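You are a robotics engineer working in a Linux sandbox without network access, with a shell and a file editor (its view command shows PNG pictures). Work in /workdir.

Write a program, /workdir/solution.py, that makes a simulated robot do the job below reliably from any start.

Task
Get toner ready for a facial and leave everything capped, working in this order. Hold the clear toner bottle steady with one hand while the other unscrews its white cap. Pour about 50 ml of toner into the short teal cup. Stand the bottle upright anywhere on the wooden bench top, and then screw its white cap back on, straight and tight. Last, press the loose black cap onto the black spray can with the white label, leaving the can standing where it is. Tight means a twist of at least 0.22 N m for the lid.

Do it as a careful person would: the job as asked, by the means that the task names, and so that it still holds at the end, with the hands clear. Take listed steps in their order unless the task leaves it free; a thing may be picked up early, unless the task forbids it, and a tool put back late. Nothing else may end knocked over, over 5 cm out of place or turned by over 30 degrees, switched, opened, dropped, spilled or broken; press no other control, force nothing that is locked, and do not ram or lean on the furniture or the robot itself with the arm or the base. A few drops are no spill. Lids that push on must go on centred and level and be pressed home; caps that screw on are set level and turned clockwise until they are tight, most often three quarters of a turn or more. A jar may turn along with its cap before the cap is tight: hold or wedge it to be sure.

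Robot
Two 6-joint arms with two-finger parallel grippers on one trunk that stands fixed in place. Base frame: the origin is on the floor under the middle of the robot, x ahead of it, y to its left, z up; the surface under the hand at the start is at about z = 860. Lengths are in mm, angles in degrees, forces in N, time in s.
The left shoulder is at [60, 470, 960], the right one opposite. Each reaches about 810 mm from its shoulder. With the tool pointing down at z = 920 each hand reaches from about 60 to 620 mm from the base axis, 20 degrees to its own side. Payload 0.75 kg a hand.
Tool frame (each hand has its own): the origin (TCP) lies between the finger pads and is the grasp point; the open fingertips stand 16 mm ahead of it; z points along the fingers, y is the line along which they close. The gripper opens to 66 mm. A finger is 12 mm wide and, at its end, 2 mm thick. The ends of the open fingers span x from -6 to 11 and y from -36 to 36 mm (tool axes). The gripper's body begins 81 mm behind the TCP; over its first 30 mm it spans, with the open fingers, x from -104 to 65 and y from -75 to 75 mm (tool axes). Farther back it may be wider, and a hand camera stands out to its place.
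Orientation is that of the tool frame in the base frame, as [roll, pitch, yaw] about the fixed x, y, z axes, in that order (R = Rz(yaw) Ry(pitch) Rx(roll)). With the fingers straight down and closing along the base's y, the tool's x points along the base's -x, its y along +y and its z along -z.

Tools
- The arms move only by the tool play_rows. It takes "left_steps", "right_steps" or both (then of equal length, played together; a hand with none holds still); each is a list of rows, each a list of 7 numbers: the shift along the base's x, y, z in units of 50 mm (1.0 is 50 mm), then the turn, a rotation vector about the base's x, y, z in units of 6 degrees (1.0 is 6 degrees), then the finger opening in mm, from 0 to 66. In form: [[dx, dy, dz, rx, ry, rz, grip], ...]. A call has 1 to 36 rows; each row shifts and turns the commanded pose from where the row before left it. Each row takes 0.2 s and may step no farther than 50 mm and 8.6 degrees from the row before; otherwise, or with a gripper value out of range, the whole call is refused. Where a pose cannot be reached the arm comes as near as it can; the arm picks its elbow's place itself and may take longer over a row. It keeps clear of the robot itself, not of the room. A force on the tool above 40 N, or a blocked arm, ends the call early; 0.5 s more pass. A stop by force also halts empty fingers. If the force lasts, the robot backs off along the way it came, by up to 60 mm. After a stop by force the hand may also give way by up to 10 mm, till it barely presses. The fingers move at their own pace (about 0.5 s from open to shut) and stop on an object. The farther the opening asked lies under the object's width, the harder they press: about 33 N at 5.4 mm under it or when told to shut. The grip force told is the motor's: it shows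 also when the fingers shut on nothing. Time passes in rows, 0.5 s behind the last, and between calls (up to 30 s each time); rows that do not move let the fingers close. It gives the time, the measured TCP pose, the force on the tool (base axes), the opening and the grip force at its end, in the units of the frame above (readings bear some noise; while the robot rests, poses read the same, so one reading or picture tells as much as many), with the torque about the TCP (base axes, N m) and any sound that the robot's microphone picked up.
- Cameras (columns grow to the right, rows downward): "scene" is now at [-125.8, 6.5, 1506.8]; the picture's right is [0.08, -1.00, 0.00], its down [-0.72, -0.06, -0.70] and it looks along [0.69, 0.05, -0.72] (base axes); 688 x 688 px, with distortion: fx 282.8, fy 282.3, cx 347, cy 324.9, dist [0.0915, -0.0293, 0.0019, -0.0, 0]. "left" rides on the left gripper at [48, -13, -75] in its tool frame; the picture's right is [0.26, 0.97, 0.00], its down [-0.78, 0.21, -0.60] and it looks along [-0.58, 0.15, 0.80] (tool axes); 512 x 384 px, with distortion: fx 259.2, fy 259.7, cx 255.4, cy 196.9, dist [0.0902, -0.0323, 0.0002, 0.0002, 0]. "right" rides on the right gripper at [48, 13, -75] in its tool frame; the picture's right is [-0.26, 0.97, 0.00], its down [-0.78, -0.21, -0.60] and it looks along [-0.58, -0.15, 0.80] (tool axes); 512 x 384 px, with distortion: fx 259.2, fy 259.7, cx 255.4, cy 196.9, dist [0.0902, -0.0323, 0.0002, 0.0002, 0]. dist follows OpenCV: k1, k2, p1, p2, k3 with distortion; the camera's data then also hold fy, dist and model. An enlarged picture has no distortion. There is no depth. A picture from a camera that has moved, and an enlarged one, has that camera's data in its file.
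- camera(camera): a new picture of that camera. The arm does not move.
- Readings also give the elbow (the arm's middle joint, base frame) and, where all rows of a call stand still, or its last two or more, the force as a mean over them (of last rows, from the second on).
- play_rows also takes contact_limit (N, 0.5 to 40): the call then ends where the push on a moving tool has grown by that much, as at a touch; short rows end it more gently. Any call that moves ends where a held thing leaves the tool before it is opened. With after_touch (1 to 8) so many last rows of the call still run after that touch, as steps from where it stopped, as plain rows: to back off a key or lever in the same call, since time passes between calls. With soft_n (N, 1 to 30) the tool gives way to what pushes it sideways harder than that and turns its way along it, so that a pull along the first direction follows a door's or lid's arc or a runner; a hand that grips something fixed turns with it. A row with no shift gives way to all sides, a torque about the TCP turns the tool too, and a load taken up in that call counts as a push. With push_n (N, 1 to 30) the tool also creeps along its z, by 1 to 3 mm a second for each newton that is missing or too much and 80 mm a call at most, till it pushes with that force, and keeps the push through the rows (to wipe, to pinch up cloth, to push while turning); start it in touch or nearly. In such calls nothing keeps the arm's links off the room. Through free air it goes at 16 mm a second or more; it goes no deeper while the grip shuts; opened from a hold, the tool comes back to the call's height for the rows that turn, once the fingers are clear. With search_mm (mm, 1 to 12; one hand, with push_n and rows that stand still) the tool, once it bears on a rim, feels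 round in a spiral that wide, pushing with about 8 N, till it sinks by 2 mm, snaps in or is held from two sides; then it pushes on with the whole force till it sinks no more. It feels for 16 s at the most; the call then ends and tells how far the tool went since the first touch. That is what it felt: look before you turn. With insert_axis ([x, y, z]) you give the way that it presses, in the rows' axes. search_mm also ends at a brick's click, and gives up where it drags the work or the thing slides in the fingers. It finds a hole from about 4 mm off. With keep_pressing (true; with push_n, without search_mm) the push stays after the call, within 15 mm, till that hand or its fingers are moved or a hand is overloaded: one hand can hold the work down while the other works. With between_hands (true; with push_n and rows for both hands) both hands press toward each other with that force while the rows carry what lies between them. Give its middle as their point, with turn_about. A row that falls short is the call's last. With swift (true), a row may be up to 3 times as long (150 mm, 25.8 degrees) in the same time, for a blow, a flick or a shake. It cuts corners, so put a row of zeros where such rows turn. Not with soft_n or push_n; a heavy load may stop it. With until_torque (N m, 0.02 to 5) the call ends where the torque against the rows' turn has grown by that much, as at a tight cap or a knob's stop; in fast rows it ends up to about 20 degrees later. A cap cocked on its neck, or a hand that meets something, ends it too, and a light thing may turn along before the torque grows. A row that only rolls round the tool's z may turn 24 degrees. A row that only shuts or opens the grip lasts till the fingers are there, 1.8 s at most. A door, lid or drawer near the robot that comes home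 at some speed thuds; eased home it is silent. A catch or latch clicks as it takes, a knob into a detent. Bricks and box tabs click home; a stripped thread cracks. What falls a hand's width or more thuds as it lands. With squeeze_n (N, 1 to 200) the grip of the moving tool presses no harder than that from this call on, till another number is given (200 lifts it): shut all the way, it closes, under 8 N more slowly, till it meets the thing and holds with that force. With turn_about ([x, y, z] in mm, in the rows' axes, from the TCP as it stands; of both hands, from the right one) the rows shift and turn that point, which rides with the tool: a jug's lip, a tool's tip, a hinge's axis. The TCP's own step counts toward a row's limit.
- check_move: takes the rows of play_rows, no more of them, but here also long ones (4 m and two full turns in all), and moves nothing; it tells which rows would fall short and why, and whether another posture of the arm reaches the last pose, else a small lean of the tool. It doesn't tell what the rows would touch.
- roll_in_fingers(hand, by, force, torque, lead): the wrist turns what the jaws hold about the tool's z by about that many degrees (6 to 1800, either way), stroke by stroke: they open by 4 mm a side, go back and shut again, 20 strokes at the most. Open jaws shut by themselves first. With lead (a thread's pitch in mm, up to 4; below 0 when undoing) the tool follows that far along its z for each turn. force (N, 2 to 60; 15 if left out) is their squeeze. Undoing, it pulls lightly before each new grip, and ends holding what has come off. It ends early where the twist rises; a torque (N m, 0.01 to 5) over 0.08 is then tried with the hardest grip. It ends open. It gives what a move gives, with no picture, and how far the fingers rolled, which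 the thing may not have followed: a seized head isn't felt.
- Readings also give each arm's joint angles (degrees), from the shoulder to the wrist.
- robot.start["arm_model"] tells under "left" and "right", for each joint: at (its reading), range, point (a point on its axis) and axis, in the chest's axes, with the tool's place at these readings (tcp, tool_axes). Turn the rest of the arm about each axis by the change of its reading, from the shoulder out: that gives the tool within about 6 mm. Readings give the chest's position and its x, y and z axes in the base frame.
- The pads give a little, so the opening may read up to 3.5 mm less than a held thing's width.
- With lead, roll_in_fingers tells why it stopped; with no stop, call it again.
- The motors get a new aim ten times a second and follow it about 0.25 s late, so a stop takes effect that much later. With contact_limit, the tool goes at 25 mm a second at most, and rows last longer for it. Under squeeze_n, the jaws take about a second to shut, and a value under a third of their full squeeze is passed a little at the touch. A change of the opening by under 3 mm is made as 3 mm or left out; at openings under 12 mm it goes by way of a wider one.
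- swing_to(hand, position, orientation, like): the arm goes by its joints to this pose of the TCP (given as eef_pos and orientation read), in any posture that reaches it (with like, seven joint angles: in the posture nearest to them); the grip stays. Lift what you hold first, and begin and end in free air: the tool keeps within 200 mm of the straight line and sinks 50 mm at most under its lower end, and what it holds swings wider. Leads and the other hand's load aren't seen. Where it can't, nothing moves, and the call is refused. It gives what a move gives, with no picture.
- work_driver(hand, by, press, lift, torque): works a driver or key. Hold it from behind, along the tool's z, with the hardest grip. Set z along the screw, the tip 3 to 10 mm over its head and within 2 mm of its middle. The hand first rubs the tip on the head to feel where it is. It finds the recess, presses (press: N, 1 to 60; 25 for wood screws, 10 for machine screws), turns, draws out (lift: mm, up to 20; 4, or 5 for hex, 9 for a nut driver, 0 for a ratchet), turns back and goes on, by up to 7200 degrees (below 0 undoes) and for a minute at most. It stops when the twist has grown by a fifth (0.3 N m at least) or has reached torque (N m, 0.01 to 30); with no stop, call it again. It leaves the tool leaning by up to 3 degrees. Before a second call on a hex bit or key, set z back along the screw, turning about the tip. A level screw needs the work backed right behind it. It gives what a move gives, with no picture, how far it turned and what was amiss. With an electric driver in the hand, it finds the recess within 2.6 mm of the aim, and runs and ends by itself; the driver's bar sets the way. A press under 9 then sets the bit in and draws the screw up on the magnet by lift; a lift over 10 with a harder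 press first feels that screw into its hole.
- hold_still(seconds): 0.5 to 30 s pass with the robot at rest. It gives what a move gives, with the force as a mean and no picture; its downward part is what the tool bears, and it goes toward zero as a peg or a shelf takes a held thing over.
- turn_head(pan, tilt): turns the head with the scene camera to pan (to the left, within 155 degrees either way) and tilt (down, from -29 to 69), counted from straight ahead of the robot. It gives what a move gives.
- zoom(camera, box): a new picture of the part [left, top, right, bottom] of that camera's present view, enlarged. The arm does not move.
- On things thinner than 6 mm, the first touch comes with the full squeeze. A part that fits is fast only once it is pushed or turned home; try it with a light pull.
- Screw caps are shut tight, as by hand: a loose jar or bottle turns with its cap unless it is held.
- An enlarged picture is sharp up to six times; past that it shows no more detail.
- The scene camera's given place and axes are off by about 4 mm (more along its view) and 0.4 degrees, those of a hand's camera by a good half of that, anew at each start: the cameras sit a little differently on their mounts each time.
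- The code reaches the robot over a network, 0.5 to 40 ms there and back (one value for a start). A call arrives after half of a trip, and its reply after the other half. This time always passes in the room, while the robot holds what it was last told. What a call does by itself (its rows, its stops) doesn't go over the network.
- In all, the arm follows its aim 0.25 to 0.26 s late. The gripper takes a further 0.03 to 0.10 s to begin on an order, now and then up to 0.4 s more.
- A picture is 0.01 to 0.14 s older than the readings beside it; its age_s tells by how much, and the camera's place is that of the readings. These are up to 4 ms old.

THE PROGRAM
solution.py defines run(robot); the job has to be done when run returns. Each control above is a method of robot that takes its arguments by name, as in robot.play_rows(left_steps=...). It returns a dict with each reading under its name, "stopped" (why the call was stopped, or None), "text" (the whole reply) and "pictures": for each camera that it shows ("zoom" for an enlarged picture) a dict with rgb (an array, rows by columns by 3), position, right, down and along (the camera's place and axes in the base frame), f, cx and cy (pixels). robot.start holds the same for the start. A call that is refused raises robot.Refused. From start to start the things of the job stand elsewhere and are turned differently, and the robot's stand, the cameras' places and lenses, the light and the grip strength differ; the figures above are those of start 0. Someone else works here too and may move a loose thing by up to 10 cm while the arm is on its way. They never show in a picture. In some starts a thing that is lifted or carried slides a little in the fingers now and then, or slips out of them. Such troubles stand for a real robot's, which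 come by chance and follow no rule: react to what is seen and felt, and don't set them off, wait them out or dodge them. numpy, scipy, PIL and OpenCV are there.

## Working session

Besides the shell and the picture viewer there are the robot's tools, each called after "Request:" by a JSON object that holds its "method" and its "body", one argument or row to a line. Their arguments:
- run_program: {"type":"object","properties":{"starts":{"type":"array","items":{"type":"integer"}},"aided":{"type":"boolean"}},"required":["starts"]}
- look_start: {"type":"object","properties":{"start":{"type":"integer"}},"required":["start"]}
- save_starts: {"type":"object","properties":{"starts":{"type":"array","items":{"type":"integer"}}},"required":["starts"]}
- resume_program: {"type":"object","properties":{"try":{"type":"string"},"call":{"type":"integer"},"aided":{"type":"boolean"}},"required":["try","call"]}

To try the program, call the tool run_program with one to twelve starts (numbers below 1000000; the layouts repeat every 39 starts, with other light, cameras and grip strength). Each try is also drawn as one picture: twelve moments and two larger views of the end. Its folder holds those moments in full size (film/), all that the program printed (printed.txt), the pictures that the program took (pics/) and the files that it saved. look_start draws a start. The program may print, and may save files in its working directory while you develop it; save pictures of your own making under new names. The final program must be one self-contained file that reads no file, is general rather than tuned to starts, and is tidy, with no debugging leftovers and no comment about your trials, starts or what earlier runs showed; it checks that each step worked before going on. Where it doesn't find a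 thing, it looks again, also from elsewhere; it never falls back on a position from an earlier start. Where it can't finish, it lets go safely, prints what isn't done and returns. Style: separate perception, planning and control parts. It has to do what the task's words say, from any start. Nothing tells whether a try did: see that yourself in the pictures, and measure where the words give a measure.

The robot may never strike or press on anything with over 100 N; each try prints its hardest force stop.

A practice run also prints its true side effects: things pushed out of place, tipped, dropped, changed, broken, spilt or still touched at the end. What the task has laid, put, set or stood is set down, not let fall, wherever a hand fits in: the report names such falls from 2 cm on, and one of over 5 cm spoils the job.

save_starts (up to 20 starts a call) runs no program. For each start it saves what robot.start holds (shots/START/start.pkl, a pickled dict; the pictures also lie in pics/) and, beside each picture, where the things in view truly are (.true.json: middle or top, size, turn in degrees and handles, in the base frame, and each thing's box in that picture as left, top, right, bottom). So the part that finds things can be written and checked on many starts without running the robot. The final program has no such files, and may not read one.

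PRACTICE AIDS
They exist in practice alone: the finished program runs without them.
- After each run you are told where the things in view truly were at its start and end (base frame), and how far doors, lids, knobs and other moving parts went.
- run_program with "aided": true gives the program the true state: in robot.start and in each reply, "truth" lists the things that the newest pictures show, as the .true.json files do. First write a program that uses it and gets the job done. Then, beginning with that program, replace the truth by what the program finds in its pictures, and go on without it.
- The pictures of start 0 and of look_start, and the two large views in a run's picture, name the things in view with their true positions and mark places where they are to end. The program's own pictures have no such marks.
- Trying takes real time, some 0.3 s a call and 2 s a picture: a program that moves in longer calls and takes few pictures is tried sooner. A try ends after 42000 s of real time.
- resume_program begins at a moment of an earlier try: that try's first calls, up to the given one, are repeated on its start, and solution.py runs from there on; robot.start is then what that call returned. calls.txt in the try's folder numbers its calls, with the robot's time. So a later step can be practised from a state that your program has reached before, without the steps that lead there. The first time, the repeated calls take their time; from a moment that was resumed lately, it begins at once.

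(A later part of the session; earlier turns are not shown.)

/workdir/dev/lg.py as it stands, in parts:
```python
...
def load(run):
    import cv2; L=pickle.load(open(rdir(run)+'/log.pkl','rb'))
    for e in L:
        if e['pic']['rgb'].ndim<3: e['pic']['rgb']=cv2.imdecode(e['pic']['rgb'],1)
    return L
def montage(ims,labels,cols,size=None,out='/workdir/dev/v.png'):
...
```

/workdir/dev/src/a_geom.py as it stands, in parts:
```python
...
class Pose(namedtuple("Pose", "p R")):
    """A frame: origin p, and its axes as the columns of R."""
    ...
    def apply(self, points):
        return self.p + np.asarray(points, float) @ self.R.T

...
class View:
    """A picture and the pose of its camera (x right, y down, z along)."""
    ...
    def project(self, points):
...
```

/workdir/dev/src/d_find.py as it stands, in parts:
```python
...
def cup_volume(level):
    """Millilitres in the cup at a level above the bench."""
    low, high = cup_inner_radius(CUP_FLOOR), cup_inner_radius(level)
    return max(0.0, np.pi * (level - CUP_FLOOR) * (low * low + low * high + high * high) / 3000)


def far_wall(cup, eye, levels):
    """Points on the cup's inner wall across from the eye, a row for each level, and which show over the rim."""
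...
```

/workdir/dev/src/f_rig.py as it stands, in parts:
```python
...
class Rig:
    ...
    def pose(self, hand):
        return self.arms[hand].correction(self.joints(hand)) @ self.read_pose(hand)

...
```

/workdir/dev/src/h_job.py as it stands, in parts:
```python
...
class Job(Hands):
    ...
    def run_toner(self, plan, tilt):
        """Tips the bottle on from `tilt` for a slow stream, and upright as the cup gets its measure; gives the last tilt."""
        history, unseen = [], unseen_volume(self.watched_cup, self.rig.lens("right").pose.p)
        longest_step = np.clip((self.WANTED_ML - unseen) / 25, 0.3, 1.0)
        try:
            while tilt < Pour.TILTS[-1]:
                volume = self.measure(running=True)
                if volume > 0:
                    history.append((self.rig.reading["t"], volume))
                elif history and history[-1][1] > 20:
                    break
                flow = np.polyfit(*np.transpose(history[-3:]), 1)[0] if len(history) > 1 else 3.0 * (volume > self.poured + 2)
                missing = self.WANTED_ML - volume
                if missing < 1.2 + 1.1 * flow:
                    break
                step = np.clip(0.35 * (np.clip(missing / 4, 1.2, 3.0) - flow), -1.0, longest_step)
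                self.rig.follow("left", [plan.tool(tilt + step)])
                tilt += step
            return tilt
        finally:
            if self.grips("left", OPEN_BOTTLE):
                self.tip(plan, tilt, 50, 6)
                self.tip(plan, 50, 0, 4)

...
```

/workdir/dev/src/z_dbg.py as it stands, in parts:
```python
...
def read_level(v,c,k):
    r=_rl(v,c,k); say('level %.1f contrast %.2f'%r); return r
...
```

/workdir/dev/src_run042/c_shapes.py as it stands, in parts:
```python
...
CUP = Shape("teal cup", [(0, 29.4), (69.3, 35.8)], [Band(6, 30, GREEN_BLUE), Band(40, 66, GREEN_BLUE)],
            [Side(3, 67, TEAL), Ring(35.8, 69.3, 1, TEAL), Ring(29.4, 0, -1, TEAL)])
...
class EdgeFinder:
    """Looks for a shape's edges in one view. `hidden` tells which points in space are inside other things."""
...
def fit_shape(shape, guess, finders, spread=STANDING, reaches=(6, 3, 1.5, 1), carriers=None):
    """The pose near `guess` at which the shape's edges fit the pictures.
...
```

Request:
{"method": "run_program", "body": {
  "starts": [23,24,31,32,33,34,35,36,37,38,26,6],
  "aided": true
}}

```text
start 23: the program ran to its end; ended at 470 s after 452 calls; force stops 0; side effects: none; picture: runs/043_start23/film.png
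truly, at the start (base frame, mm): toner bottle middle [425.0, 265.0, 929.0], turned 152.0 degrees; mixing cup middle [572.0, 338.0, 895.0], turned -138.0 degrees; deodorant can middle [479.0, -16.0, 921.0], turned -4.0 degrees; lid middle [425.0, 265.0, 992.0], turned 152.0 degrees; measuring jug middle [596.0, 173.0, 920.0], turned -80.0 degrees; cleaning sponge middle [545.0, -680.0, 877.0]; deodorant can cap middle [380.0, -150.0, 884.0], turned -90.0 degrees; face cloth middle [633.0, -442.0, 863.0], its own corners [[526.0, -345.0, 865.0], [534.0, -542.0, 863.0], [733.0, -535.0, 863.0], [725.0, -338.0, 864.0]], 100% lying open; rinsing beaker middle [610.0, 30.0, 910.0], turned -90.0 degrees; battery middle [650.0, 219.0, 885.0], turned -90.0 degrees; battery middle [650.0, 251.0, 885.0], turned -90.0 degrees; right bench top drawer middle [438.0, -530.0, 736.0], slid to 0.0 (shut 0.0, open 343.0)
truly, at the end (base frame, mm): toner bottle middle [306.0, -57.0, 929.0], turned 107.0 degrees; mixing cup middle [572.0, 338.0, 895.0], turned -139.0 degrees; deodorant can middle [481.0, -18.0, 921.0], turned -4.0 degrees; cleaning sponge middle [545.0, -680.0, 877.0]
truly, parts that move: right bench top drawer slides from 0 (shut) to 343 (open) mm: 0 at the start, 0 to 0 on the way, 0 at the end; battery tester bay spring contact slides from 0 (shut) to 3 (open) mm: -0 at the start, -0 to -0 on the way, -0 at the end; battery tester switch turns from -7 (shut) to 7 (open) degrees: -7 at the start, -7 to -7 on the way, -7 at the end; wax warmer dial turns from 0 (shut) to 180 (open) degrees: 0 at the start, 0 to 0 on the way, 0 at the end; electric toothbrush button slides from 0 (shut) to 3 (open) mm: -0 at the start, -0 to -0 on the way, -0 at the end; right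 bench second drawer slides from 0 (shut) to 343 (open) mm: 0 at the start, 0 to 0 on the way, 0 at the end; ultraviolet steriliser start button slides from 0 (shut) to 3 (open) mm: -0 at the start, -0 to -0 on the way, -0 at the end; battery charger switch turns from -7 (shut) to 7 (open) degrees: -7 at the start, -7 to -7 on the way, -7 at the end
Done: about 49 ml of toner are in the cup, and bottle and can are capped.

start 24: the program ran to its end; ended at 413 s after 403 calls; force stops 0; side effects: none; picture: runs/043_start24/film.png
truly, at the start (base frame, mm): toner bottle middle [373.0, 184.0, 929.0], turned 71.0 degrees; mixing cup middle [627.0, 331.0, 895.0], turned -73.0 degrees; care bench top top [710.0, 120.0, 860.0], turned -90.0 degrees; deodorant can middle [424.0, 57.0, 921.0], turned -95.0 degrees; lid middle [373.0, 184.0, 992.0], turned 71.0 degrees; deodorant can cap middle [430.0, -150.0, 884.0], turned -90.0 degrees; measuring jug middle [646.0, 173.0, 920.0], turned -80.0 degrees; rinsing beaker middle [660.0, 30.0, 910.0], turned -90.0 degrees
truly, at the end (base frame, mm): toner bottle middle [337.0, -104.0, 929.0], turned 60.0 degrees; mixing cup middle [627.0, 331.0, 895.0], turned -73.0 degrees; deodorant can middle [426.0, 54.0, 921.0], turned -94.0 degrees
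truly, parts that move: battery tester bay spring contact slides from 0 (shut) to 3 (open) mm: -0 at the start, -0 to -0 on the way, -0 at the end; battery tester switch turns from -7 (shut) to 7 (open) degrees: -7 at the start, -7 to -7 on the way, -7 at the end; right bench top drawer slides from 0 (shut) to 343 (open) mm: 0 at the start, 0 to 0 on the way, 0 at the end; right bench second drawer slides from 0 (shut) to 343 (open) mm: 0 at the start, 0 to 0 on the way, 0 at the end; battery charger switch turns from -7 (shut) to 7 (open) degrees: -7 at the start, -7 to -7 on the way, -7 at the end; ultraviolet steriliser start button slides from 0 (shut) to 3 (open) mm: -0 at the start, -0 to -0 on the way, -0 at the end; wax warmer dial turns from 0 (shut) to 180 (open) degrees: 0 at the start, 0 to 0 on the way, 0 at the end
Done: about 48 ml of toner are in the cup, and bottle and can are capped.

start 31: the program ran to its end; ended at 528 s after 479 calls; force stops 0; side effects: none; picture: runs/043_start31/film.png
truly, at the start (base frame, mm): toner bottle middle [471.0, 191.0, 929.0], turned -2.0 degrees; mixing cup middle [520.0, 457.0, 895.0], turned -94.0 degrees; deodorant can middle [318.0, 15.0, 921.0], turned -87.0 degrees; lid middle [471.0, 191.0, 992.0], turned -2.0 degrees; measuring jug middle [596.0, 223.0, 920.0], turned -80.0 degrees; cleaning sponge middle [545.0, -630.0, 877.0]; battery middle [650.0, 301.0, 885.0], turned -90.0 degrees; battery middle [650.0, 333.0, 885.0], turned -90.0 degrees; battery middle [650.0, 269.0, 885.0], turned -90.0 degrees; battery middle [650.0, 365.0, 885.0], turned -90.0 degrees; rinsing beaker middle [610.0, 80.0, 910.0], turned -90.0 degrees; battery tester switch middle [662.0, 432.0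, 884.0], turned to -7.0 degrees (shut -7.0, open 7.0); right bench top drawer middle [438.0, -480.0, 736.0], slid to 0.0 (shut 0.0, open 343.0)
truly, at the end (base frame, mm): toner bottle middle [295.0, -175.0, 929.0], turned -23.0 degrees; mixing cup middle [520.0, 457.0, 895.0], turned -94.0 degrees; deodorant can middle [322.0, 16.0, 921.0], turned -87.0 degrees; lid middle [295.0, -175.0, 993.0], turned -180.0 degrees; cleaning sponge middle [545.0, -630.0, 877.0]
truly, parts that move: battery tester switch turns from -7 (shut) to 7 (open) degrees: -7 at the start, -7 to -7 on the way, -7 at the end; right bench top drawer slides from 0 (shut) to 343 (open) mm: 0 at the start, 0 to 0 on the way, 0 at the end; battery tester bay spring contact slides from 0 (shut) to 3 (open) mm: -0 at the start, -0 to -0 on the way, -0 at the end; wax warmer dial turns from 0 (shut) to 180 (open) degrees: 0 at the start, 0 to 0 on the way, 0 at the end; electric toothbrush button slides from 0 (shut) to 3 (open) mm: -0 at the start, -0 to -0 on the way, -0 at the end; brush washer button button slides from 0 (shut) to 3 (open) mm: -0 at the start, -0 to -0 on the way, -0 at the end; right bench second drawer slides from 0 (shut) to 343 (open) mm: 0 at the start, 0 to 0 on the way, 0 at the end; battery charger switch turns from -7 (shut) to 7 (open) degrees: -7 at the start, -7 to -7 on the way, -7 at the end
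Done: about 51 ml of toner are in the cup, and bottle and can are capped.

start 32: the program ran to its end; ended at 431 s after 391 calls; force stops 0; side effects: none; picture: runs/043_start32/film.png
truly, at the start (base frame, mm): toner bottle middle [338.0, 190.0, 929.0], turned 73.0 degrees; mixing cup middle [523.0, 435.0, 895.0], turned -36.0 degrees; deodorant can middle [460.0, -145.0, 921.0], turned 171.0 degrees; lid middle [338.0, 190.0, 992.0], turned 73.0 degrees; measuring jug middle [596.0, 173.0, 920.0], turned -80.0 degrees; rinsing beaker middle [610.0, 30.0, 910.0], turned -90.0 degrees; deodorant can cap middle [380.0, -150.0, 884.0], turned -90.0 degrees; cleaning sponge middle [545.0, -680.0, 877.0]; battery middle [650.0, 219.0, 885.0], turned -90.0 degrees; battery middle [650.0, 251.0, 885.0], turned -90.0 degrees; battery middle [650.0, 283.0, 885.0], turned -90.0 degrees; face cloth middle [633.0, -442.0, 863.0], its own corners [[526.0, -345.0, 865.0], [534.0, -542.0, 863.0], [733.0, -535.0, 863.0], [725.0, -338.0, 864.0]], 100% lying open; right bench top drawer middle [438.0, -530.0, 736.0], slid to 0.0 (shut 0.0, open 343.0)
truly, at the end (base frame, mm): toner bottle middle [310.0, -62.0, 929.0], turned 67.0 degrees; mixing cup middle [523.0, 435.0, 895.0], turned -36.0 degrees; deodorant can middle [461.0, -145.0, 921.0], turned 172.0 degrees; cleaning sponge middle [545.0, -680.0, 877.0]
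truly, parts that move: right bench top drawer slides from 0 (shut) to 343 (open) mm: 0 at the start, 0 to 0 on the way, 0 at the end; battery tester bay spring contact slides from 0 (shut) to 3 (open) mm: -0 at the start, -0 to -0 on the way, -0 at the end; battery tester switch turns from -7 (shut) to 7 (open) degrees: -7 at the start, -7 to -7 on the way, -7 at the end; electric toothbrush button slides from 0 (shut) to 3 (open) mm: -0 at the start, -0 to -0 on the way, -0 at the end; wax warmer dial turns from 0 (shut) to 180 (open) degrees: 0 at the start, 0 to 0 on the way, 0 at the end; right bench second drawer slides from 0 (shut) to 343 (open) mm: 0 at the start, 0 to 0 on the way, 0 at the end; ultraviolet steriliser start button slides from 0 (shut) to 3 (open) mm: -0 at the start, -0 to -0 on the way, -0 at the end; left bench top drawer slides from 0 (shut) to 343 (open) mm: 0 at the start, 0 to 0 on the way, 0 at the end
Done: about 48 ml of toner are in the cup, and bottle and can are capped.

start 33: the program ran to its end; ended at 454 s after 422 calls; force stops 0; side effects: none; picture: runs/043_start33/film.png
truly, at the start (base frame, mm): toner bottle middle [277.0, 138.0, 929.0], turned 137.0 degrees; mixing cup middle [423.0, 197.0, 895.0], turned 98.0 degrees; deodorant can middle [296.0, -42.0, 921.0], turned -8.0 degrees; lid middle [277.0, 138.0, 992.0], turned 137.0 degrees; deodorant can cap middle [380.0, -150.0, 884.0], turned -90.0 degrees; measuring jug middle [596.0, 173.0, 920.0], turned -80.0 degrees; rinsing beaker middle [610.0, 30.0, 910.0], turned -90.0 degrees; wax spatula middle [600.0, -115.0, 861.0], turned -94.0 degrees; battery middle [650.0, 219.0, 885.0], turned -90.0 degrees; battery middle [650.0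, 251.0, 885.0], turned -90.0 degrees; battery middle [650.0, 283.0, 885.0], turned -90.0 degrees
truly, at the end (base frame, mm): toner bottle middle [290.0, -157.0, 929.0], turned 169.0 degrees; mixing cup middle [423.0, 197.0, 895.0], turned 97.0 degrees; deodorant can middle [296.0, -44.0, 921.0], turned -11.0 degrees; cleaning sponge middle [545.0, -680.0, 877.0]; lid middle [290.0, -157.0, 993.0], turned -5.0 degrees
truly, parts that move: battery tester bay spring contact slides from 0 (shut) to 3 (open) mm: -0 at the start, -0 to -0 on the way, -0 at the end; battery tester switch turns from -7 (shut) to 7 (open) degrees: -7 at the start, -7 to -7 on the way, -7 at the end; electric toothbrush button slides from 0 (shut) to 3 (open) mm: -0 at the start, -0 to -0 on the way, -0 at the end; right bench top drawer slides from 0 (shut) to 343 (open) mm: 0 at the start, 0 to 0 on the way, 0 at the end; wax warmer dial turns from 0 (shut) to 180 (open) degrees: 0 at the start, 0 to 0 on the way, 0 at the end; right bench second drawer slides from 0 (shut) to 343 (open) mm: 0 at the start, 0 to 0 on the way, 0 at the end; battery charger switch turns from -7 (shut) to 7 (open) degrees: -7 at the start, -7 to -7 on the way, -7 at the end
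Done: about 51 ml of toner are in the cup, and bottle and can are capped.

start 34: the program ran to its end; ended at 442 s after 418 calls; force stops 0; side effects: none; picture: runs/043_start34/film.png
truly, at the start (base frame, mm): toner bottle middle [404.0, 76.0, 929.0], turned -68.0 degrees; mixing cup middle [413.0, 370.0, 895.0], turned 16.0 degrees; deodorant can middle [304.0, -155.0, 921.0], turned -128.0 degrees; lid middle [404.0, 76.0, 992.0], turned -68.0 degrees; deodorant can cap middle [380.0, -150.0, 884.0], turned -90.0 degrees; measuring jug middle [596.0, 173.0, 920.0], turned -80.0 degrees; rinsing beaker middle [610.0, 30.0, 910.0], turned -90.0 degrees; wax spatula middle [600.0, -115.0, 861.0], turned -94.0 degrees
truly, at the end (base frame, mm): toner bottle middle [308.0, -64.0, 929.0], turned -99.0 degrees; mixing cup middle [413.0, 370.0, 895.0], turned 16.0 degrees; deodorant can middle [306.0, -157.0, 921.0], turned -129.0 degrees; cleaning sponge middle [545.0, -680.0, 877.0]; deodorant can cap middle [306.0, -157.0, 975.0], turned 167.0 degrees
truly, parts that move: battery tester bay spring contact slides from 0 (shut) to 3 (open) mm: -0 at the start, -0 to -0 on the way, -0 at the end; battery tester switch turns from -7 (shut) to 7 (open) degrees: -7 at the start, -7 to -7 on the way, -7 at the end; wax warmer dial turns from 0 (shut) to 180 (open) degrees: 0 at the start, 0 to 0 on the way, 0 at the end; electric toothbrush button slides from 0 (shut) to 3 (open) mm: -0 at the start, -0 to -0 on the way, -0 at the end; right bench top drawer slides from 0 (shut) to 343 (open) mm: 0 at the start, 0 to 0 on the way, 0 at the end; right bench second drawer slides from 0 (shut) to 343 (open) mm: 0 at the start, 0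 to 0 on the way, 0 at the end; ultraviolet steriliser start button slides from 0 (shut) to 3 (open) mm: -0 at the start, -0 to -0 on the way, -0 at the end; left bench top drawer slides from 0 (shut) to 343 (open) mm: 0 at the start, 0 to 0 on the way, 0 at the end
Done: about 48 ml of toner are in the cup, and bottle and can are capped.

start 35: the program ran to its end; ended at 507 s after 506 calls; force stops 0; side effects: none; picture: runs/043_start35/film.png
truly, at the start (base frame, mm): toner bottle middle [327.0, 189.0, 929.0], turned -155.0 degrees; mixing cup middle [531.0, 325.0, 895.0], turned -157.0 degrees; deodorant can middle [499.0, -20.0, 921.0], turned 1.0 degrees; lid middle [327.0, 189.0, 992.0], turned -155.0 degrees; deodorant can cap middle [430.0, -150.0, 884.0], turned -90.0 degrees; measuring jug middle [646.0, 173.0, 920.0], turned -80.0 degrees
truly, at the end (base frame, mm): toner bottle middle [334.0, -77.0, 929.0], turned 162.0 degrees; mixing cup middle [531.0, 325.0, 895.0], turned -157.0 degrees; deodorant can middle [502.0, -22.0, 921.0], turned 0.0 degrees
truly, parts that move: battery tester bay spring contact slides from 0 (shut) to 3 (open) mm: -0 at the start, -0 to -0 on the way, -0 at the end; battery tester switch turns from -7 (shut) to 7 (open) degrees: -7 at the start, -7 to -7 on the way, -7 at the end; right bench top drawer slides from 0 (shut) to 343 (open) mm: 0 at the start, 0 to 0 on the way, 0 at the end; right bench second drawer slides from 0 (shut) to 343 (open) mm: 0 at the start, 0 to 0 on the way, 0 at the end; ultraviolet steriliser start button slides from 0 (shut) to 3 (open) mm: -0 at the start, -0 to -0 on the way, -0 at the end; battery charger switch turns from -7 (shut) to 7 (open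) degrees: -7 at the start, -7 to -7 on the way, -7 at the end; electric toothbrush button slides from 0 (shut) to 3 (open) mm: -0 at the start, -0 to -0 on the way, -0 at the end; wax warmer dial turns from 0 (shut) to 180 (open) degrees: 0 at the start, 0 to 0 on the way, 0 at the end
Done: about 50 ml of toner are in the cup, and bottle and can are capped.

start 36: the program ran to its end; ended at 441 s after 429 calls; force stops 0; side effects: none; picture: runs/043_start36/film.png
truly, at the start (base frame, mm): toner bottle middle [283.0, 87.0, 929.0], turned 71.0 degrees; mixing cup middle [477.0, 336.0, 895.0], turned -8.0 degrees; deodorant can middle [442.0, -65.0, 921.0], turned -120.0 degrees; lid middle [283.0, 87.0, 992.0], turned 71.0 degrees; deodorant can cap middle [380.0, -200.0, 884.0], turned -90.0 degrees; measuring jug middle [596.0, 123.0, 920.0], turned -80.0 degrees; rinsing beaker middle [610.0, -20.0, 910.0], turned -90.0 degrees; battery middle [650.0, 201.0, 885.0], turned -90.0 degrees; battery middle [650.0, 169.0, 885.0], turned -90.0 degrees; wax spatula middle [600.0, -165.0, 861.0], turned -94.0 degrees; battery middle [650.0, 233.0, 885.0], turned -90.0 degrees; battery middle [650.0, 265.0, 885.0], turned -90.0 degrees
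truly, at the end (base frame, mm): toner bottle middle [314.0, -81.0, 929.0], turned 81.0 degrees; mixing cup middle [477.0, 336.0, 895.0], turned -8.0 degrees; deodorant can middle [443.0, -64.0, 921.0], turned -120.0 degrees; cleaning sponge middle [545.0, -730.0, 877.0]
truly, parts that move: battery tester bay spring contact slides from 0 (shut) to 3 (open) mm: -0 at the start, -0 to -0 on the way, -0 at the end; battery tester switch turns from -7 (shut) to 7 (open) degrees: -7 at the start, -7 to -7 on the way, -7 at the end; right bench top drawer slides from 0 (shut) to 343 (open) mm: 0 at the start, 0 to 0 on the way, 0 at the end; wax warmer dial turns from 0 (shut) to 180 (open) degrees: 0 at the start, 0 to 0 on the way, 0 at the end; brush washer button button slides from 0 (shut) to 3 (open) mm: -0 at the start, -0 to -0 on the way, -0 at the end; ultraviolet steriliser start button slides from 0 (shut) to 3 (open) mm: -0 at the start, -0 to -0 on the way, -0 at the end; battery charger switch turns from -7 (shut) to 7 (open) degrees: -7 at the start, -7 to -7 on the way, -7 at the end; left bench top drawer slides from 0 (shut) to 343 (open) mm: 0 at the start, 0 to 0 on the way, 0 at the end
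Done: about 50 ml of toner are in the cup, and bottle and can are capped.

start 37: the program ran to its end; ended at 446 s after 429 calls; force stops 0; side effects: none; picture: runs/043_start37/film.png
truly, at the start (base frame, mm): toner bottle middle [366.0, 170.0, 929.0], turned 79.0 degrees; mixing cup middle [538.0, 336.0, 895.0], turned 47.0 degrees; deodorant can middle [549.0, -102.0, 921.0], turned 122.0 degrees; lid middle [366.0, 170.0, 992.0], turned 79.0 degrees; deodorant can cap middle [380.0, -200.0, 884.0], turned -90.0 degrees; measuring jug middle [596.0, 123.0, 920.0], turned -80.0 degrees; rinsing beaker middle [610.0, -20.0, 910.0], turned -90.0 degrees; wax spatula middle [600.0, -165.0, 861.0], turned -94.0 degrees; battery middle [650.0, 201.0, 885.0], turned -90.0 degrees; battery middle [650.0, 233.0, 885.0], turned -90.0 degrees; battery middle [650.0, 169.0, 885.0], turned -90.0 degrees; battery middle [650.0, 265.0, 885.0], turned -90.0 degrees
truly, at the end (base frame, mm): toner bottle middle [304.0, -82.0, 929.0], turned 75.0 degrees; mixing cup middle [538.0, 336.0, 895.0], turned 47.0 degrees; deodorant can middle [547.0, -102.0, 921.0], turned 122.0 degrees
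truly, parts that move: battery tester bay spring contact slides from 0 (shut) to 3 (open) mm: -0 at the start, -0 to -0 on the way, -0 at the end; battery tester switch turns from -7 (shut) to 7 (open) degrees: -7 at the start, -7 to -7 on the way, -7 at the end; electric toothbrush button slides from 0 (shut) to 3 (open) mm: -0 at the start, -0 to -0 on the way, -0 at the end; right bench top drawer slides from 0 (shut) to 343 (open) mm: 0 at the start, 0 to 0 on the way, 0 at the end; wax warmer dial turns from 0 (shut) to 180 (open) degrees: 0 at the start, 0 to 0 on the way, 0 at the end; right bench second drawer slides from 0 (shut) to 343 (open) mm: 0 at the start, 0 to 0 on the way, 0 at the end; ultraviolet steriliser start button slides from 0 (shut) to 3 (open) mm: -0 at the start, -0 to -0 on the way, -0 at the end; battery charger switch turns from -7 (shut) to 7 (open) degrees: -7 at the start, -7 to -7 on the way, -7 at the end
Done: about 49 ml of toner are in the cup, and bottle and can are capped.

start 38: the program ran to its end; ended at 445 s after 432 calls; force stops 0; side effects: none; picture: runs/043_start38/film.png
truly, at the start (base frame, mm): toner bottle middle [454.0, 33.0, 929.0], turned 162.0 degrees; mixing cup middle [430.0, 251.0, 895.0], turned -127.0 degrees; care bench top top [660.0, 70.0, 860.0], turned -90.0 degrees; deodorant can middle [377.0, -26.0, 921.0], turned 119.0 degrees; lid middle [454.0, 33.0, 992.0], turned 162.0 degrees; deodorant can cap middle [380.0, -200.0, 884.0], turned -90.0 degrees; measuring jug middle [596.0, 123.0, 920.0], turned -80.0 degrees; rinsing beaker middle [610.0, -20.0, 910.0], turned -90.0 degrees; wax spatula middle [600.0, -165.0, 861.0], turned -94.0 degrees
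truly, at the end (base frame, mm): toner bottle middle [290.0, -59.0, 929.0], turned 135.0 degrees; mixing cup middle [430.0, 251.0, 895.0], turned -127.0 degrees; deodorant can middle [378.0, -24.0, 921.0], turned 118.0 degrees
truly, parts that move: battery tester bay spring contact slides from 0 (shut) to 3 (open) mm: -0 at the start, -0 to -0 on the way, -0 at the end; battery tester switch turns from -7 (shut) to 7 (open) degrees: -7 at the start, -7 to -7 on the way, -7 at the end; right bench top drawer slides from 0 (shut) to 343 (open) mm: 0 at the start, 0 to 0 on the way, 0 at the end; wax warmer dial turns from 0 (shut) to 180 (open) degrees: 0 at the start, 0 to 0 on the way, 0 at the end; electric toothbrush button slides from 0 (shut) to 3 (open) mm: -0 at the start, -0 to -0 on the way, -0 at the end; right bench second drawer slides from 0 (shut) to 343 (open) mm: 0 at the start, 0 to 0 on the way, 0 at the end; battery charger switch turns from -7 (shut) to 7 (open) degrees: -7 at the start, -7 to -7 on the way, -7 at the end; ultraviolet steriliser start button slides from 0 (shut) to 3 (open) mm: -0 at the start, -0 to -0 on the way, -0 at the end
Done: about 51 ml of toner are in the cup, and bottle and can are capped.

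start 26: the program ran to its end; ended at 525 s after 518 calls; force stops 0; side effects: none; picture: runs/043_start26/film.png
truly, at the start (base frame, mm): toner bottle middle [316.0, 267.0, 929.0], turned -75.0 degrees; mixing cup middle [548.0, 460.0, 895.0], turned -129.0 degrees; deodorant can middle [386.0, 31.0, 921.0], turned -122.0 degrees; lid middle [316.0, 267.0, 992.0], turned -75.0 degrees; battery middle [650.0, 365.0, 885.0], turned -90.0 degrees; battery tester switch middle [662.0, 432.0, 884.0], turned to -7.0 degrees (shut -7.0, open 7.0); battery middle [650.0, 333.0, 885.0], turned -90.0 degrees; measuring jug middle [596.0, 223.0, 920.0], turned -80.0 degrees; battery middle [650.0, 301.0, 885.0], turned -90.0 degrees; cleaning sponge middle [545.0, -630.0, 877.0]; battery tester middle [690.0, 450.0, 876.0], turned -90.0 degrees; battery middle [650.0, 269.0, 885.0], turned -90.0 degrees; comb middle [582.0, 690.0, 862.0], turned -95.0 degrees; right bench top drawer middle [438.0, -480.0, 736.0], slid to 0.0 (shut 0.0, open 343.0)
truly, at the end (base frame, mm): toner bottle middle [293.0, -117.0, 929.0], turned -46.0 degrees; mixing cup middle [548.0, 460.0, 895.0], turned -129.0 degrees; deodorant can middle [389.0, 30.0, 921.0], turned -124.0 degrees; cleaning sponge middle [545.0, -630.0, 877.0]
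truly, parts that move: battery tester switch turns from -7 (shut) to 7 (open) degrees: -7 at the start, -7 to -7 on the way, -7 at the end; right bench top drawer slides from 0 (shut) to 343 (open) mm: 0 at the start, 0 to 0 on the way, 0 at the end; battery tester bay spring contact slides from 0 (shut) to 3 (open) mm: -0 at the start, -0 to -0 on the way, -0 at the end; wax warmer dial turns from 0 (shut) to 180 (open) degrees: 0 at the start, 0 to 0 on the way, 0 at the end; electric toothbrush button slides from 0 (shut) to 3 (open) mm: -0 at the start, -0 to -0 on the way, -0 at the end; right bench second drawer slides from 0 (shut) to 343 (open) mm: 0 at the start, 0 to 0 on the way, 0 at the end; ultraviolet steriliser start button slides from 0 (shut) to 3 (open) mm: -0 at the start, -0 to -0 on the way, -0 at the end; battery charger switch turns from -7 (shut) to 7 (open) degrees: -7 at the start, -7 to -7 on the way, -7 at the end
Done: about 50 ml of toner are in the cup, and bottle and can are capped.

start 6: the program ran to its end; ended at 466 s after 452 calls; force stops 0; side effects: none; picture: runs/043_start6/film.png
truly, at the start (base frame, mm): toner bottle middle [357.0, 171.0, 929.0], turned -11.0 degrees; mixing cup middle [602.0, 412.0, 895.0], turned -20.0 degrees; deodorant can middle [504.0, 82.0, 921.0], turned 71.0 degrees; lid middle [357.0, 171.0, 992.0], turned -11.0 degrees; measuring jug middle [646.0, 223.0, 920.0], turned -80.0 degrees; cleaning sponge middle [595.0, -630.0, 877.0]
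truly, at the end (base frame, mm): toner bottle middle [337.0, -82.0, 929.0], turned -57.0 degrees; mixing cup middle [602.0, 412.0, 895.0], turned -20.0 degrees; deodorant can middle [505.0, 81.0, 921.0], turned 70.0 degrees
truly, parts that move: battery tester switch turns from -7 (shut) to 7 (open) degrees: -7 at the start, -7 to -7 on the way, -7 at the end; battery tester bay spring contact slides from 0 (shut) to 3 (open) mm: -0 at the start, -0 to -0 on the way, -0 at the end; right bench top drawer slides from 0 (shut) to 343 (open) mm: 0 at the start, 0 to 0 on the way, 0 at the end; right bench second drawer slides from 0 (shut) to 343 (open) mm: 0 at the start, 0 to 0 on the way, 0 at the end; ultraviolet steriliser start button slides from 0 (shut) to 3 (open) mm: -0 at the start, -0 to -0 on the way, -0 at the end; battery charger switch turns from -7 (shut) to 7 (open) degrees: -7 at the start, -7 to -7 on the way, -7 at the end; wax warmer dial turns from 0 (shut) to 180 (open) degrees: 0 at the start, 0 to 0 on the way, 0 at the end
Done: about 46 ml of toner are in the cup, and bottle and can are capped.
```

```bash
cd /workdir/dev; python3 sm.py 43 | cut -c1-200; grep -h "check_slide" ../runs/043_start23/dbg.txt | cut -c1-160; cat > cups.py <<'E'
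"""last cup picture of each start of a run: python3 cups.py RUN"""
from dv import *
import sys
ims=[];lab=[]
for d in sorted(glob.glob(f'/workdir/runs/{int(sys.argv[1]):03d}_*')):
    L=pickle.load(open(d+'/log.pkl','rb')); e=[e for e in L if e['tag'].endswith('measure')][-1]
    v=View(dict(e['pic'],rgb=cv2.imdecode(e['pic']['rgb'],1)),Pose(*e['pose']))
    cup=fit_shape(CUP,Pose(*e['places']['teal cup']),[EdgeFinder(v)],(10,10,3,1,1),reaches=(16,8,4,2,1)).pose
    l,con=read_level(v,cup,25); pts,shown=far_wall(cup,v.pose.p,np.array([l]))
    c=v.project(cup.apply([0,0,60])); s=v.focal[0]/np.linalg.norm(cup.p-v.pose.p); z=150/(50*s); A=np.array([[z,0,150-z*c[0]],[0,z,150-z*c[1]]])
    im=cv2.warpAffine(v.rgb,A,(300,300),flags=cv2.INTER_CUBIC)
    for p in v.project(pts[0][shown[0]])[::4]: cv2.circle(im,tuple(np.round(A@[*p,1]).astype(int).tolist()),1,(255,255,0),-1)
    ims.append(im); lab.append(f'{d.split("start")[1]} {cup_volume(l):.0f}ml c{con:.2f}')
montage(ims,lab,4)
E
python3 cups.py 43
```

```text
6 ml 46.49 tilt (90, 92) seat 137 137 137 137 137 133 133 133 126 126 126 tw 0.30 0.40 0.42 strokes 1 finds 0 snap 1 lid [0, 0]124.0 t0 cap [0, 0]90.0 t0 end 452 465.9 
23 ml 48.84 tilt (86, 90) seat 137 137 137 137 137 138 138 138 138 138 134 134 134 126 126 126 tw 0.33 0.36 0.41 strokes 1 finds 0 snap 1 lid [0, 0]124.0 t0 cap [0, 0]90.0 t0 end 452 469.8 
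24 ml 48.06 tilt (85, 92) seat 133 133 133 126 126 126 tw 0.32 0.36 0.39 strokes 1 finds 0 snap 1 lid [0, 0]124.0 t0 cap [0, 0]90.0 t0 end 403 412.5 
26 ml 50.42 tilt (88, 90) seat 139 139 139 139 139 136 136 136 136 136 140 140 139 139 139 132 132 132 126 126 126 tw 0.31 0.37 0.42 strokes 1 finds 0 snap 1 lid [0, 0]124.0 t0 cap [0, 0]90.0 t0 end 5
31 ml 51.21 tilt (89, 90) seat 136 136 136 136 136 134 134 134 127 127 127 tw 0.29 0.36 0.36 strokes 1 finds 0 snap 1 lid [0, 0]124.0 t0 cap [0, 0]90.0 t0 end 479 527.9 
32 ml 48.06 tilt (86, 90) seat 133 133 133 126 126 126 tw 0.29 0.36 0.41 strokes 1 finds 0 snap 1 lid [0, 0]124.0 t0 cap [0, 0]90.0 t0 end 391 430.6 
33 ml 51.21 tilt (86, 90) seat 132 132 132 126 126 126 tw 0.32 0.35 0.42 strokes 1 finds 0 snap 1 lid [0, 0]124.0 t0 cap [0, 0]90.0 t0 end 422 453.3 
34 ml 48.32 tilt (87, 90) seat 135 132 132 125 125 125 tw 0.33 0.35 0.43 strokes 1 finds 0 snap 1 lid [0, 0]124.0 t0 cap [0, 0]90.0 t0 end 418 441.8 
35 ml 49.63 tilt (86, 91) seat 138 138 138 138 138 137 137 137 137 137 138 138 138 138 138 138 138 138 138 138 132 132 132 125 125 125 tw 0.33 0.42 0.45 strokes 1 finds 0 snap 1 lid [0, 0]124.0 t0 cap
36 ml 49.89 tilt (84, 88) seat 134 134 134 126 126 126 tw 0.34 0.45 0.45 strokes 1 finds 0 snap 1 lid [0, 0]124.0 t0 cap [0, 0]90.0 t0 end 429 441.0 
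37 ml 49.1 tilt (86, 89) seat 129 129 129 127 127 127 tw 0.33 0.39 0.41 strokes 1 finds 0 snap 1 lid [0, 0]124.0 t0 cap [0, 0]90.0 t0 end 429 446.1 
38 ml 50.68 tilt (84, 88) seat 133 133 133 126 126 126 tw 0.34 0.38 0.44 strokes 1 finds 0 snap 1 lid [0, 0]124.0 t0 cap [0, 0]90.0 t0 end 432 445.1 
    L160 check_slide(right) -> None grip[24.  -0.  26.9] tilt0.4 mid[ 380.5 -151.4   54.9] true[ 382. -149.   55.] 
   L165 check_slide(right) -> None grip[23.7 -0.  26.5] tilt0.1 mid[477.9 -16.6 159. ] true[480. -14. 159.] 
```

View /workdir/dev/v.png

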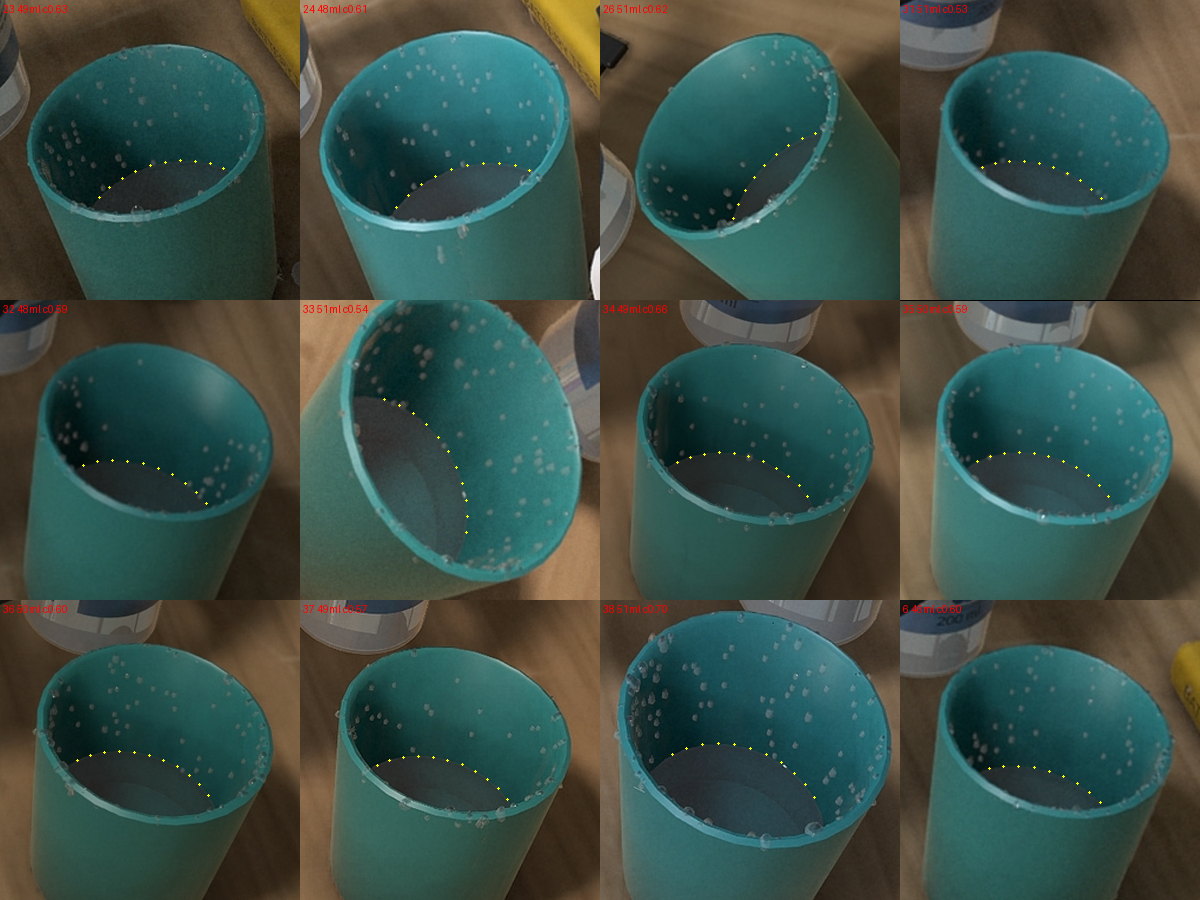

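```bash
cd /workdir/dev; cat t50.py | cut -c1-260; python3 t50.py 43 2>&1 | cut -c1-200 | head -50
```

```text
import re,glob,pickle,sys,numpy as np
np.set_printoptions(suppress=True,precision=1,linewidth=200,floatmode='fixed',sign=' ')
A=lambda s:np.array(s.split(),float)
for d in sorted(sum([glob.glob(f'/workdir/runs/{int(r):03d}_*') for r in sys.argv[1:]],[])):
    T=open(d+'/dbg.txt').read()
    for part in T.split('start_lid()')[1:]:
        part=part.split('tighten')[0]
        c=re.search(r'close\(right,white cap\) -> None right \[(.*?)\]',part)
        g=re.findall(r'check_grip\(right.*?grip\[(.*?)\] .*mid\[(.*?)\] true\[(.*?)\]',part.split('let_go')[0])
        hs=[(float(h),A(p)[2]) for h,p in re.findall(r'lid_height\(\) -> (\S+) right \[(.*?)\]',part)]
        rim=[z-138 for h,z in hs[2::3] if h>135.3]; seat=[z for h,z in hs if h<127.5]
        dz=np.mean([A(m)[2]-A(t)[2] for _,m,t in g[1:]])
        print(d[-11:].strip('/'),'pick %.1f'%A(c[1])[2],'lift %.1f'%A(g[0][0])[2],'hover %.1f'%A(g[1][0])[2],'last %.1f'%A(g[-1][0])[2],'by truth %.1f'%(A(g[-1][0])[2]+dz),'by rim %s'%(('%.1f'%np.mean(rim)) if rim else '-'),'seat z-126: %s'%(('%.1f'%(seat[-1]-
043_start23 pick 20.9 lift 19.8 hover 20.9 last 21.1 by truth 21.1 by rim 20.9 seat z-126: 21.6
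043_start24 pick 20.5 lift 20.3 hover 21.0 last 21.0 by truth 20.8 by rim - seat z-126: 21.1
043_start26 pick 19.3 lift 18.1 hover 19.0 last 20.6 by truth 20.8 by rim 19.8 seat z-126: 21.3
043_start31 pick 19.6 lift 20.8 hover 20.6 last 18.7 by truth 18.5 by rim 18.6 seat z-126: 20.1
043_start32 pick 20.2 lift 18.9 hover 20.5 last 20.5 by truth 20.2 by rim - seat z-126: 20.7
043_start33 pick 21.0 lift 21.3 hover 21.3 last 21.3 by truth 21.4 by rim - seat z-126: 21.5
043_start34 pick 20.1 lift 21.3 hover 20.4 last 20.4 by truth 19.3 by rim - seat z-126: 20.3
043_start35 pick 20.4 lift 20.5 hover 21.1 last 21.4 by truth 21.2 by rim 20.8 seat z-126: 21.1
043_start36 pick 24.7 lift 25.5 hover 24.8 last 24.8 by truth 24.2 by rim - seat z-126: 25.3
043_start37 pick 21.4 lift 20.8 hover 20.7 last 20.7 by truth 20.9 by rim - seat z-126: 21.9
043_start38 pick 20.2 lift 19.9 hover 20.1 last 20.1 by truth 20.1 by rim - seat z-126: 20.5
043_start6 pick 21.0 lift 20.4 hover 21.2 last 20.2 by truth 19.8 by rim 20.2 seat z-126: 20.8
```

```bash
cd /workdir/dev; for s in 35 26; do awk '/seat_lid\(\)/{f=1} /tighten/{f=0} f' ../runs/043_start$s/dbg.txt | sed 's/  */ /g' | awk '/lid_height/{c++; if(c%5!=1 && c%5!=0) next} {print}' | grep -v "lean\|look(\|doubt" | cut -c1-150 | head -34; echo; done
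```

```text
 [316 L136 t328] seat_lid()
 L137 look_at_part(bottle's collar,[335.6 -76.8 119. ],(toner bottle,open bottle)) -> [334.5 -76.4 119. ] true[334. -76. 69.] 
 L138 lid_azimuth([334.5 -76.4 979. ]) -> right q[ 56. 25. 58. -1. 96. -143.] [333.7 -76.7 161.5] az-165 
 L141 check_grip(right,(scene,right)) -> None grip[-0.3 -0.5 21.1] tilt2.3 mid[335.1 -76. 167.3] true[335. -75. 167.] 
 L142 look_at_part(bottle's collar,[335.6 -76.9 119. ],(toner bottle,open bottle)) -> [334.7 -76.6 119. ] true[334. -76. 69.] 
 L143 check_grip(right) -> None grip[ 0.6 -0.5 21.1] tilt0.4 mid[334.7 -75.9 153.4] true[334. -76. 154.] 
 L143 lid_height() -> 138.07 right [335.2 -78. 159.1] F[14.3 19.5 11.1] w28.2 ff33.6 
 L143 lid_height() -> 138.08 right [335. -78.2 159.1] F[ 8.4 10.7 6.7] w28.2 ff32.8 
 L144 look_at_part(bottle's collar,[335.5 -77. 119. ],(toner bottle,open bottle)) -> [334.5 -76.8 119. ] true[334. -77. 69.] 
 L145 check_grip(right) -> None grip[ 0.8 -0.5 21.2] tilt0.2 mid[335. -76.9 151.9] true[334. -77. 153.] 
 L145 lid_height() -> 137.21 right [332.6 -77.5 158.3] F[12.7 20.8 9.8] w28.2 ff33.1 
 L145 lid_height() -> 137.21 right [332.4 -77.9 158.3] F[12.2 20.4 12.7] w28.2 ff32.7 
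 L146 look_at_part(bottle's collar,[335.4 -77. 119. ],(toner bottle,open bottle)) -> [334.7 -76.7 119. ] true[334. -76. 69.] 
 L147 check_grip(right) -> None grip[ 0.3 -0.9 20.4] tilt0.3 mid[334. -77. 151.6] true[334. -77. 151.] 
 L147 lid_height() -> 138.39 right [333.4 -77. 158.7] F[10.4 18. 15.5] w27.8 ff32.7 
 L147 lid_height() -> 138.49 right [333.6 -77.2 158.8] F[1.3 4.3 5.9] w27.8 ff32.8 
 L148 look_at_part(bottle's collar,[335.6 -77. 119. ],(toner bottle,open bottle)) -> [334.8 -76.7 119. ] true[334. -76. 69.] 
 L149 check_grip(right) -> None grip[ 0.4 -0.7 20.9] tilt0.4 mid[335.4 -77.7 155.2] true[335. -77. 155.] 
 L149 lid_height() -> 138.39 right [335.1 -78.1 159.2] F[11.2 17.5 11.6] w27.8 ff33.3 
 L149 lid_height() -> 138.50 right [335.2 -78. 159.3] F[ 8.3 12.8 9.8] w27.8 ff32.8 
 L150 look_at_part(bottle's collar,[335.6 -77. 119. ],(toner bottle,open bottle)) -> [334.8 -76.8 119. ] true[334. -76. 69.] 
 L151 check_grip(right) -> None grip[ 0.7 -0.5 21.4] tilt0.7 mid[337.1 -76. 156.4] true[336. -76. 157.] 
 L151 lid_height() -> 132.39 right [333.5 -76.9 153.7] F[13.4 19.8 6.6] w27.8 ff32.6 
 L151 lid_height() -> 125.79 right [333.2 -77.1 147.1] F[14.1 20.1 7.9] w27.8 ff33.0 
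 L151 lid_height() -> 125.79 right [333.2 -77.1 147.1] F[14.1 20.1 7.9] w27.8 ff33.0 

 [344 L149 t348] seat_lid()
 L150 look_at_part(bottle's collar,[ 299.2 -117.8 119. ],(toner bottle,open bottle)) -> [ 299. -117.5 119. ] true[ 294. -117. 69.] 
 L151 lid_azimuth([ 299. -117.5 979. ]) -> right q[ 54. 13. 77. 4. 93. -77.] [ 297.8 -116.2 159.1] az-224 
 L154 check_grip(right,(scene,right)) -> None grip[ 0.2 0.2 19. ] tilt2.9 mid[ 298.5 -116.2 165.8] true[ 294. -116. 165.] 
 L155 look_at_part(bottle's collar,[ 299.2 -117.7 119. ],(toner bottle,open bottle)) -> [ 299.5 -117.6 119. ] true[ 294. -117. 69.] 
 L156 check_grip(right) -> None grip[ 0.7 -0.3 19. ] tilt0.4 mid[ 299.2 -117.8 151.7] true[ 294. -118. 151.] 
 L156 lid_height() -> 139.38 right [ 298.8 -116.3 158.3] F[ 7.4 10.1 23.9] w28.3 ff32.6 
 L156 lid_height() -> 139.30 right [ 298.7 -116.2 158.2] F[-2.8 -4. 13.7] w28.3 ff32.9 
 L157 look_at_part(bottle's collar,[ 299.2 -117.5 119. ],(toner bottle,open bottle)) -> [ 299.4 -117.6 119. ] true[ 295. -117. 69.] 
 L158 check_grip(right) -> None grip[ 1.3 -0.6 20.3] tilt0.1 mid[ 299.5 -117.5 153.4] true[ 294. -117. 154.] 
 L158 lid_height() -> 136.73 right [ 297.8 -115. 157. ] F[ 7.4 9.5 19.2] w28.3 ff33.6 
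 L158 lid_height() -> 136.40 right [ 298.2 -114.8 156.6] F[ 6.7 10.2 21.3] w28.3 ff33.3 
 L159 look_at_part(bottle's collar,[ 299.5 -117.6 119. ],(toner bottle,open bottle)) -> [ 300.1 -117.4 119. ] true[ 295. -117. 69.] 
 L160 check_grip(right) -> None grip[ 0.3 0.2 18.7] tilt0.5 mid[ 297.8 -117.9 152.5] true[ 293. -118. 151.] 
 L160 lid_height() -> 140.34 right [ 299.6 -116.7 159. ] F[ 6.9 11.5 22.4] w28.3 ff33.2 
 L160 lid_height() -> 139.86 right [ 299. -116.5 158.5] F[ 4.6 8.1 23.3] w28.3 ff33.5 
 L161 look_at_part(bottle's collar,[ 299. -117.9 119. ],(toner bottle,open bottle)) -> [ 299.4 -118. 119. ] true[ 294. -117. 69.] 
 L162 check_grip(right) -> None grip[ 1.5 -0.7 20.6] tilt0.2 mid[ 301.3 -117.1 152.8] true[ 296. -117. 154.] 
 L162 lid_height() -> 132.87 right [ 297.9 -116.9 153.4] F[1.8 3.7 7.1] w28.3 ff32.7 
 L162 lid_height() -> 126.82 right [ 298.1 -116.9 147.3] F[ 4.4 8.9 12.2] w28.3 ff33.1 
 L162 lid_height() -> 126.82 right [ 298.1 -116.9 147.3] F[ 4.4 8.9 12.2] w28.3 ff33.1 
```

```bash
cd /workdir/dev; sed -i 's/if missing < 1.2 + 1.1 \* flow:/if missing < 0.9 + 1.1 * flow:/' src/h_job.py; cp -r src src_run044; sh mk.sh e0.py; grep -n "truth" ../solution.py | cut -c1-140
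```

```text
2167:        s._r=robot; s.start=robot.start; s.Refused=robot.Refused; s.n=0; s.truth={}
2172:            for t in r.get('truth') or []: s.truth[t['name']]=t
2176:                LOG.append(dict(tag=f'{s.n}:'+'/'.join(STACK[-3:]),cam=kw['camera']+('_zoom' if name=='zoom' else ''),pic=pic,pose=tupl
2194:    t=J[0].rig.robot.truth.get(TN.get(shape)); 
2241:        for k in('toner bottle','lid','mixing cup','deodorant can','deodorant can cap'): say({a:b for a,b in rig.robot.truth.get(k,{}).
```

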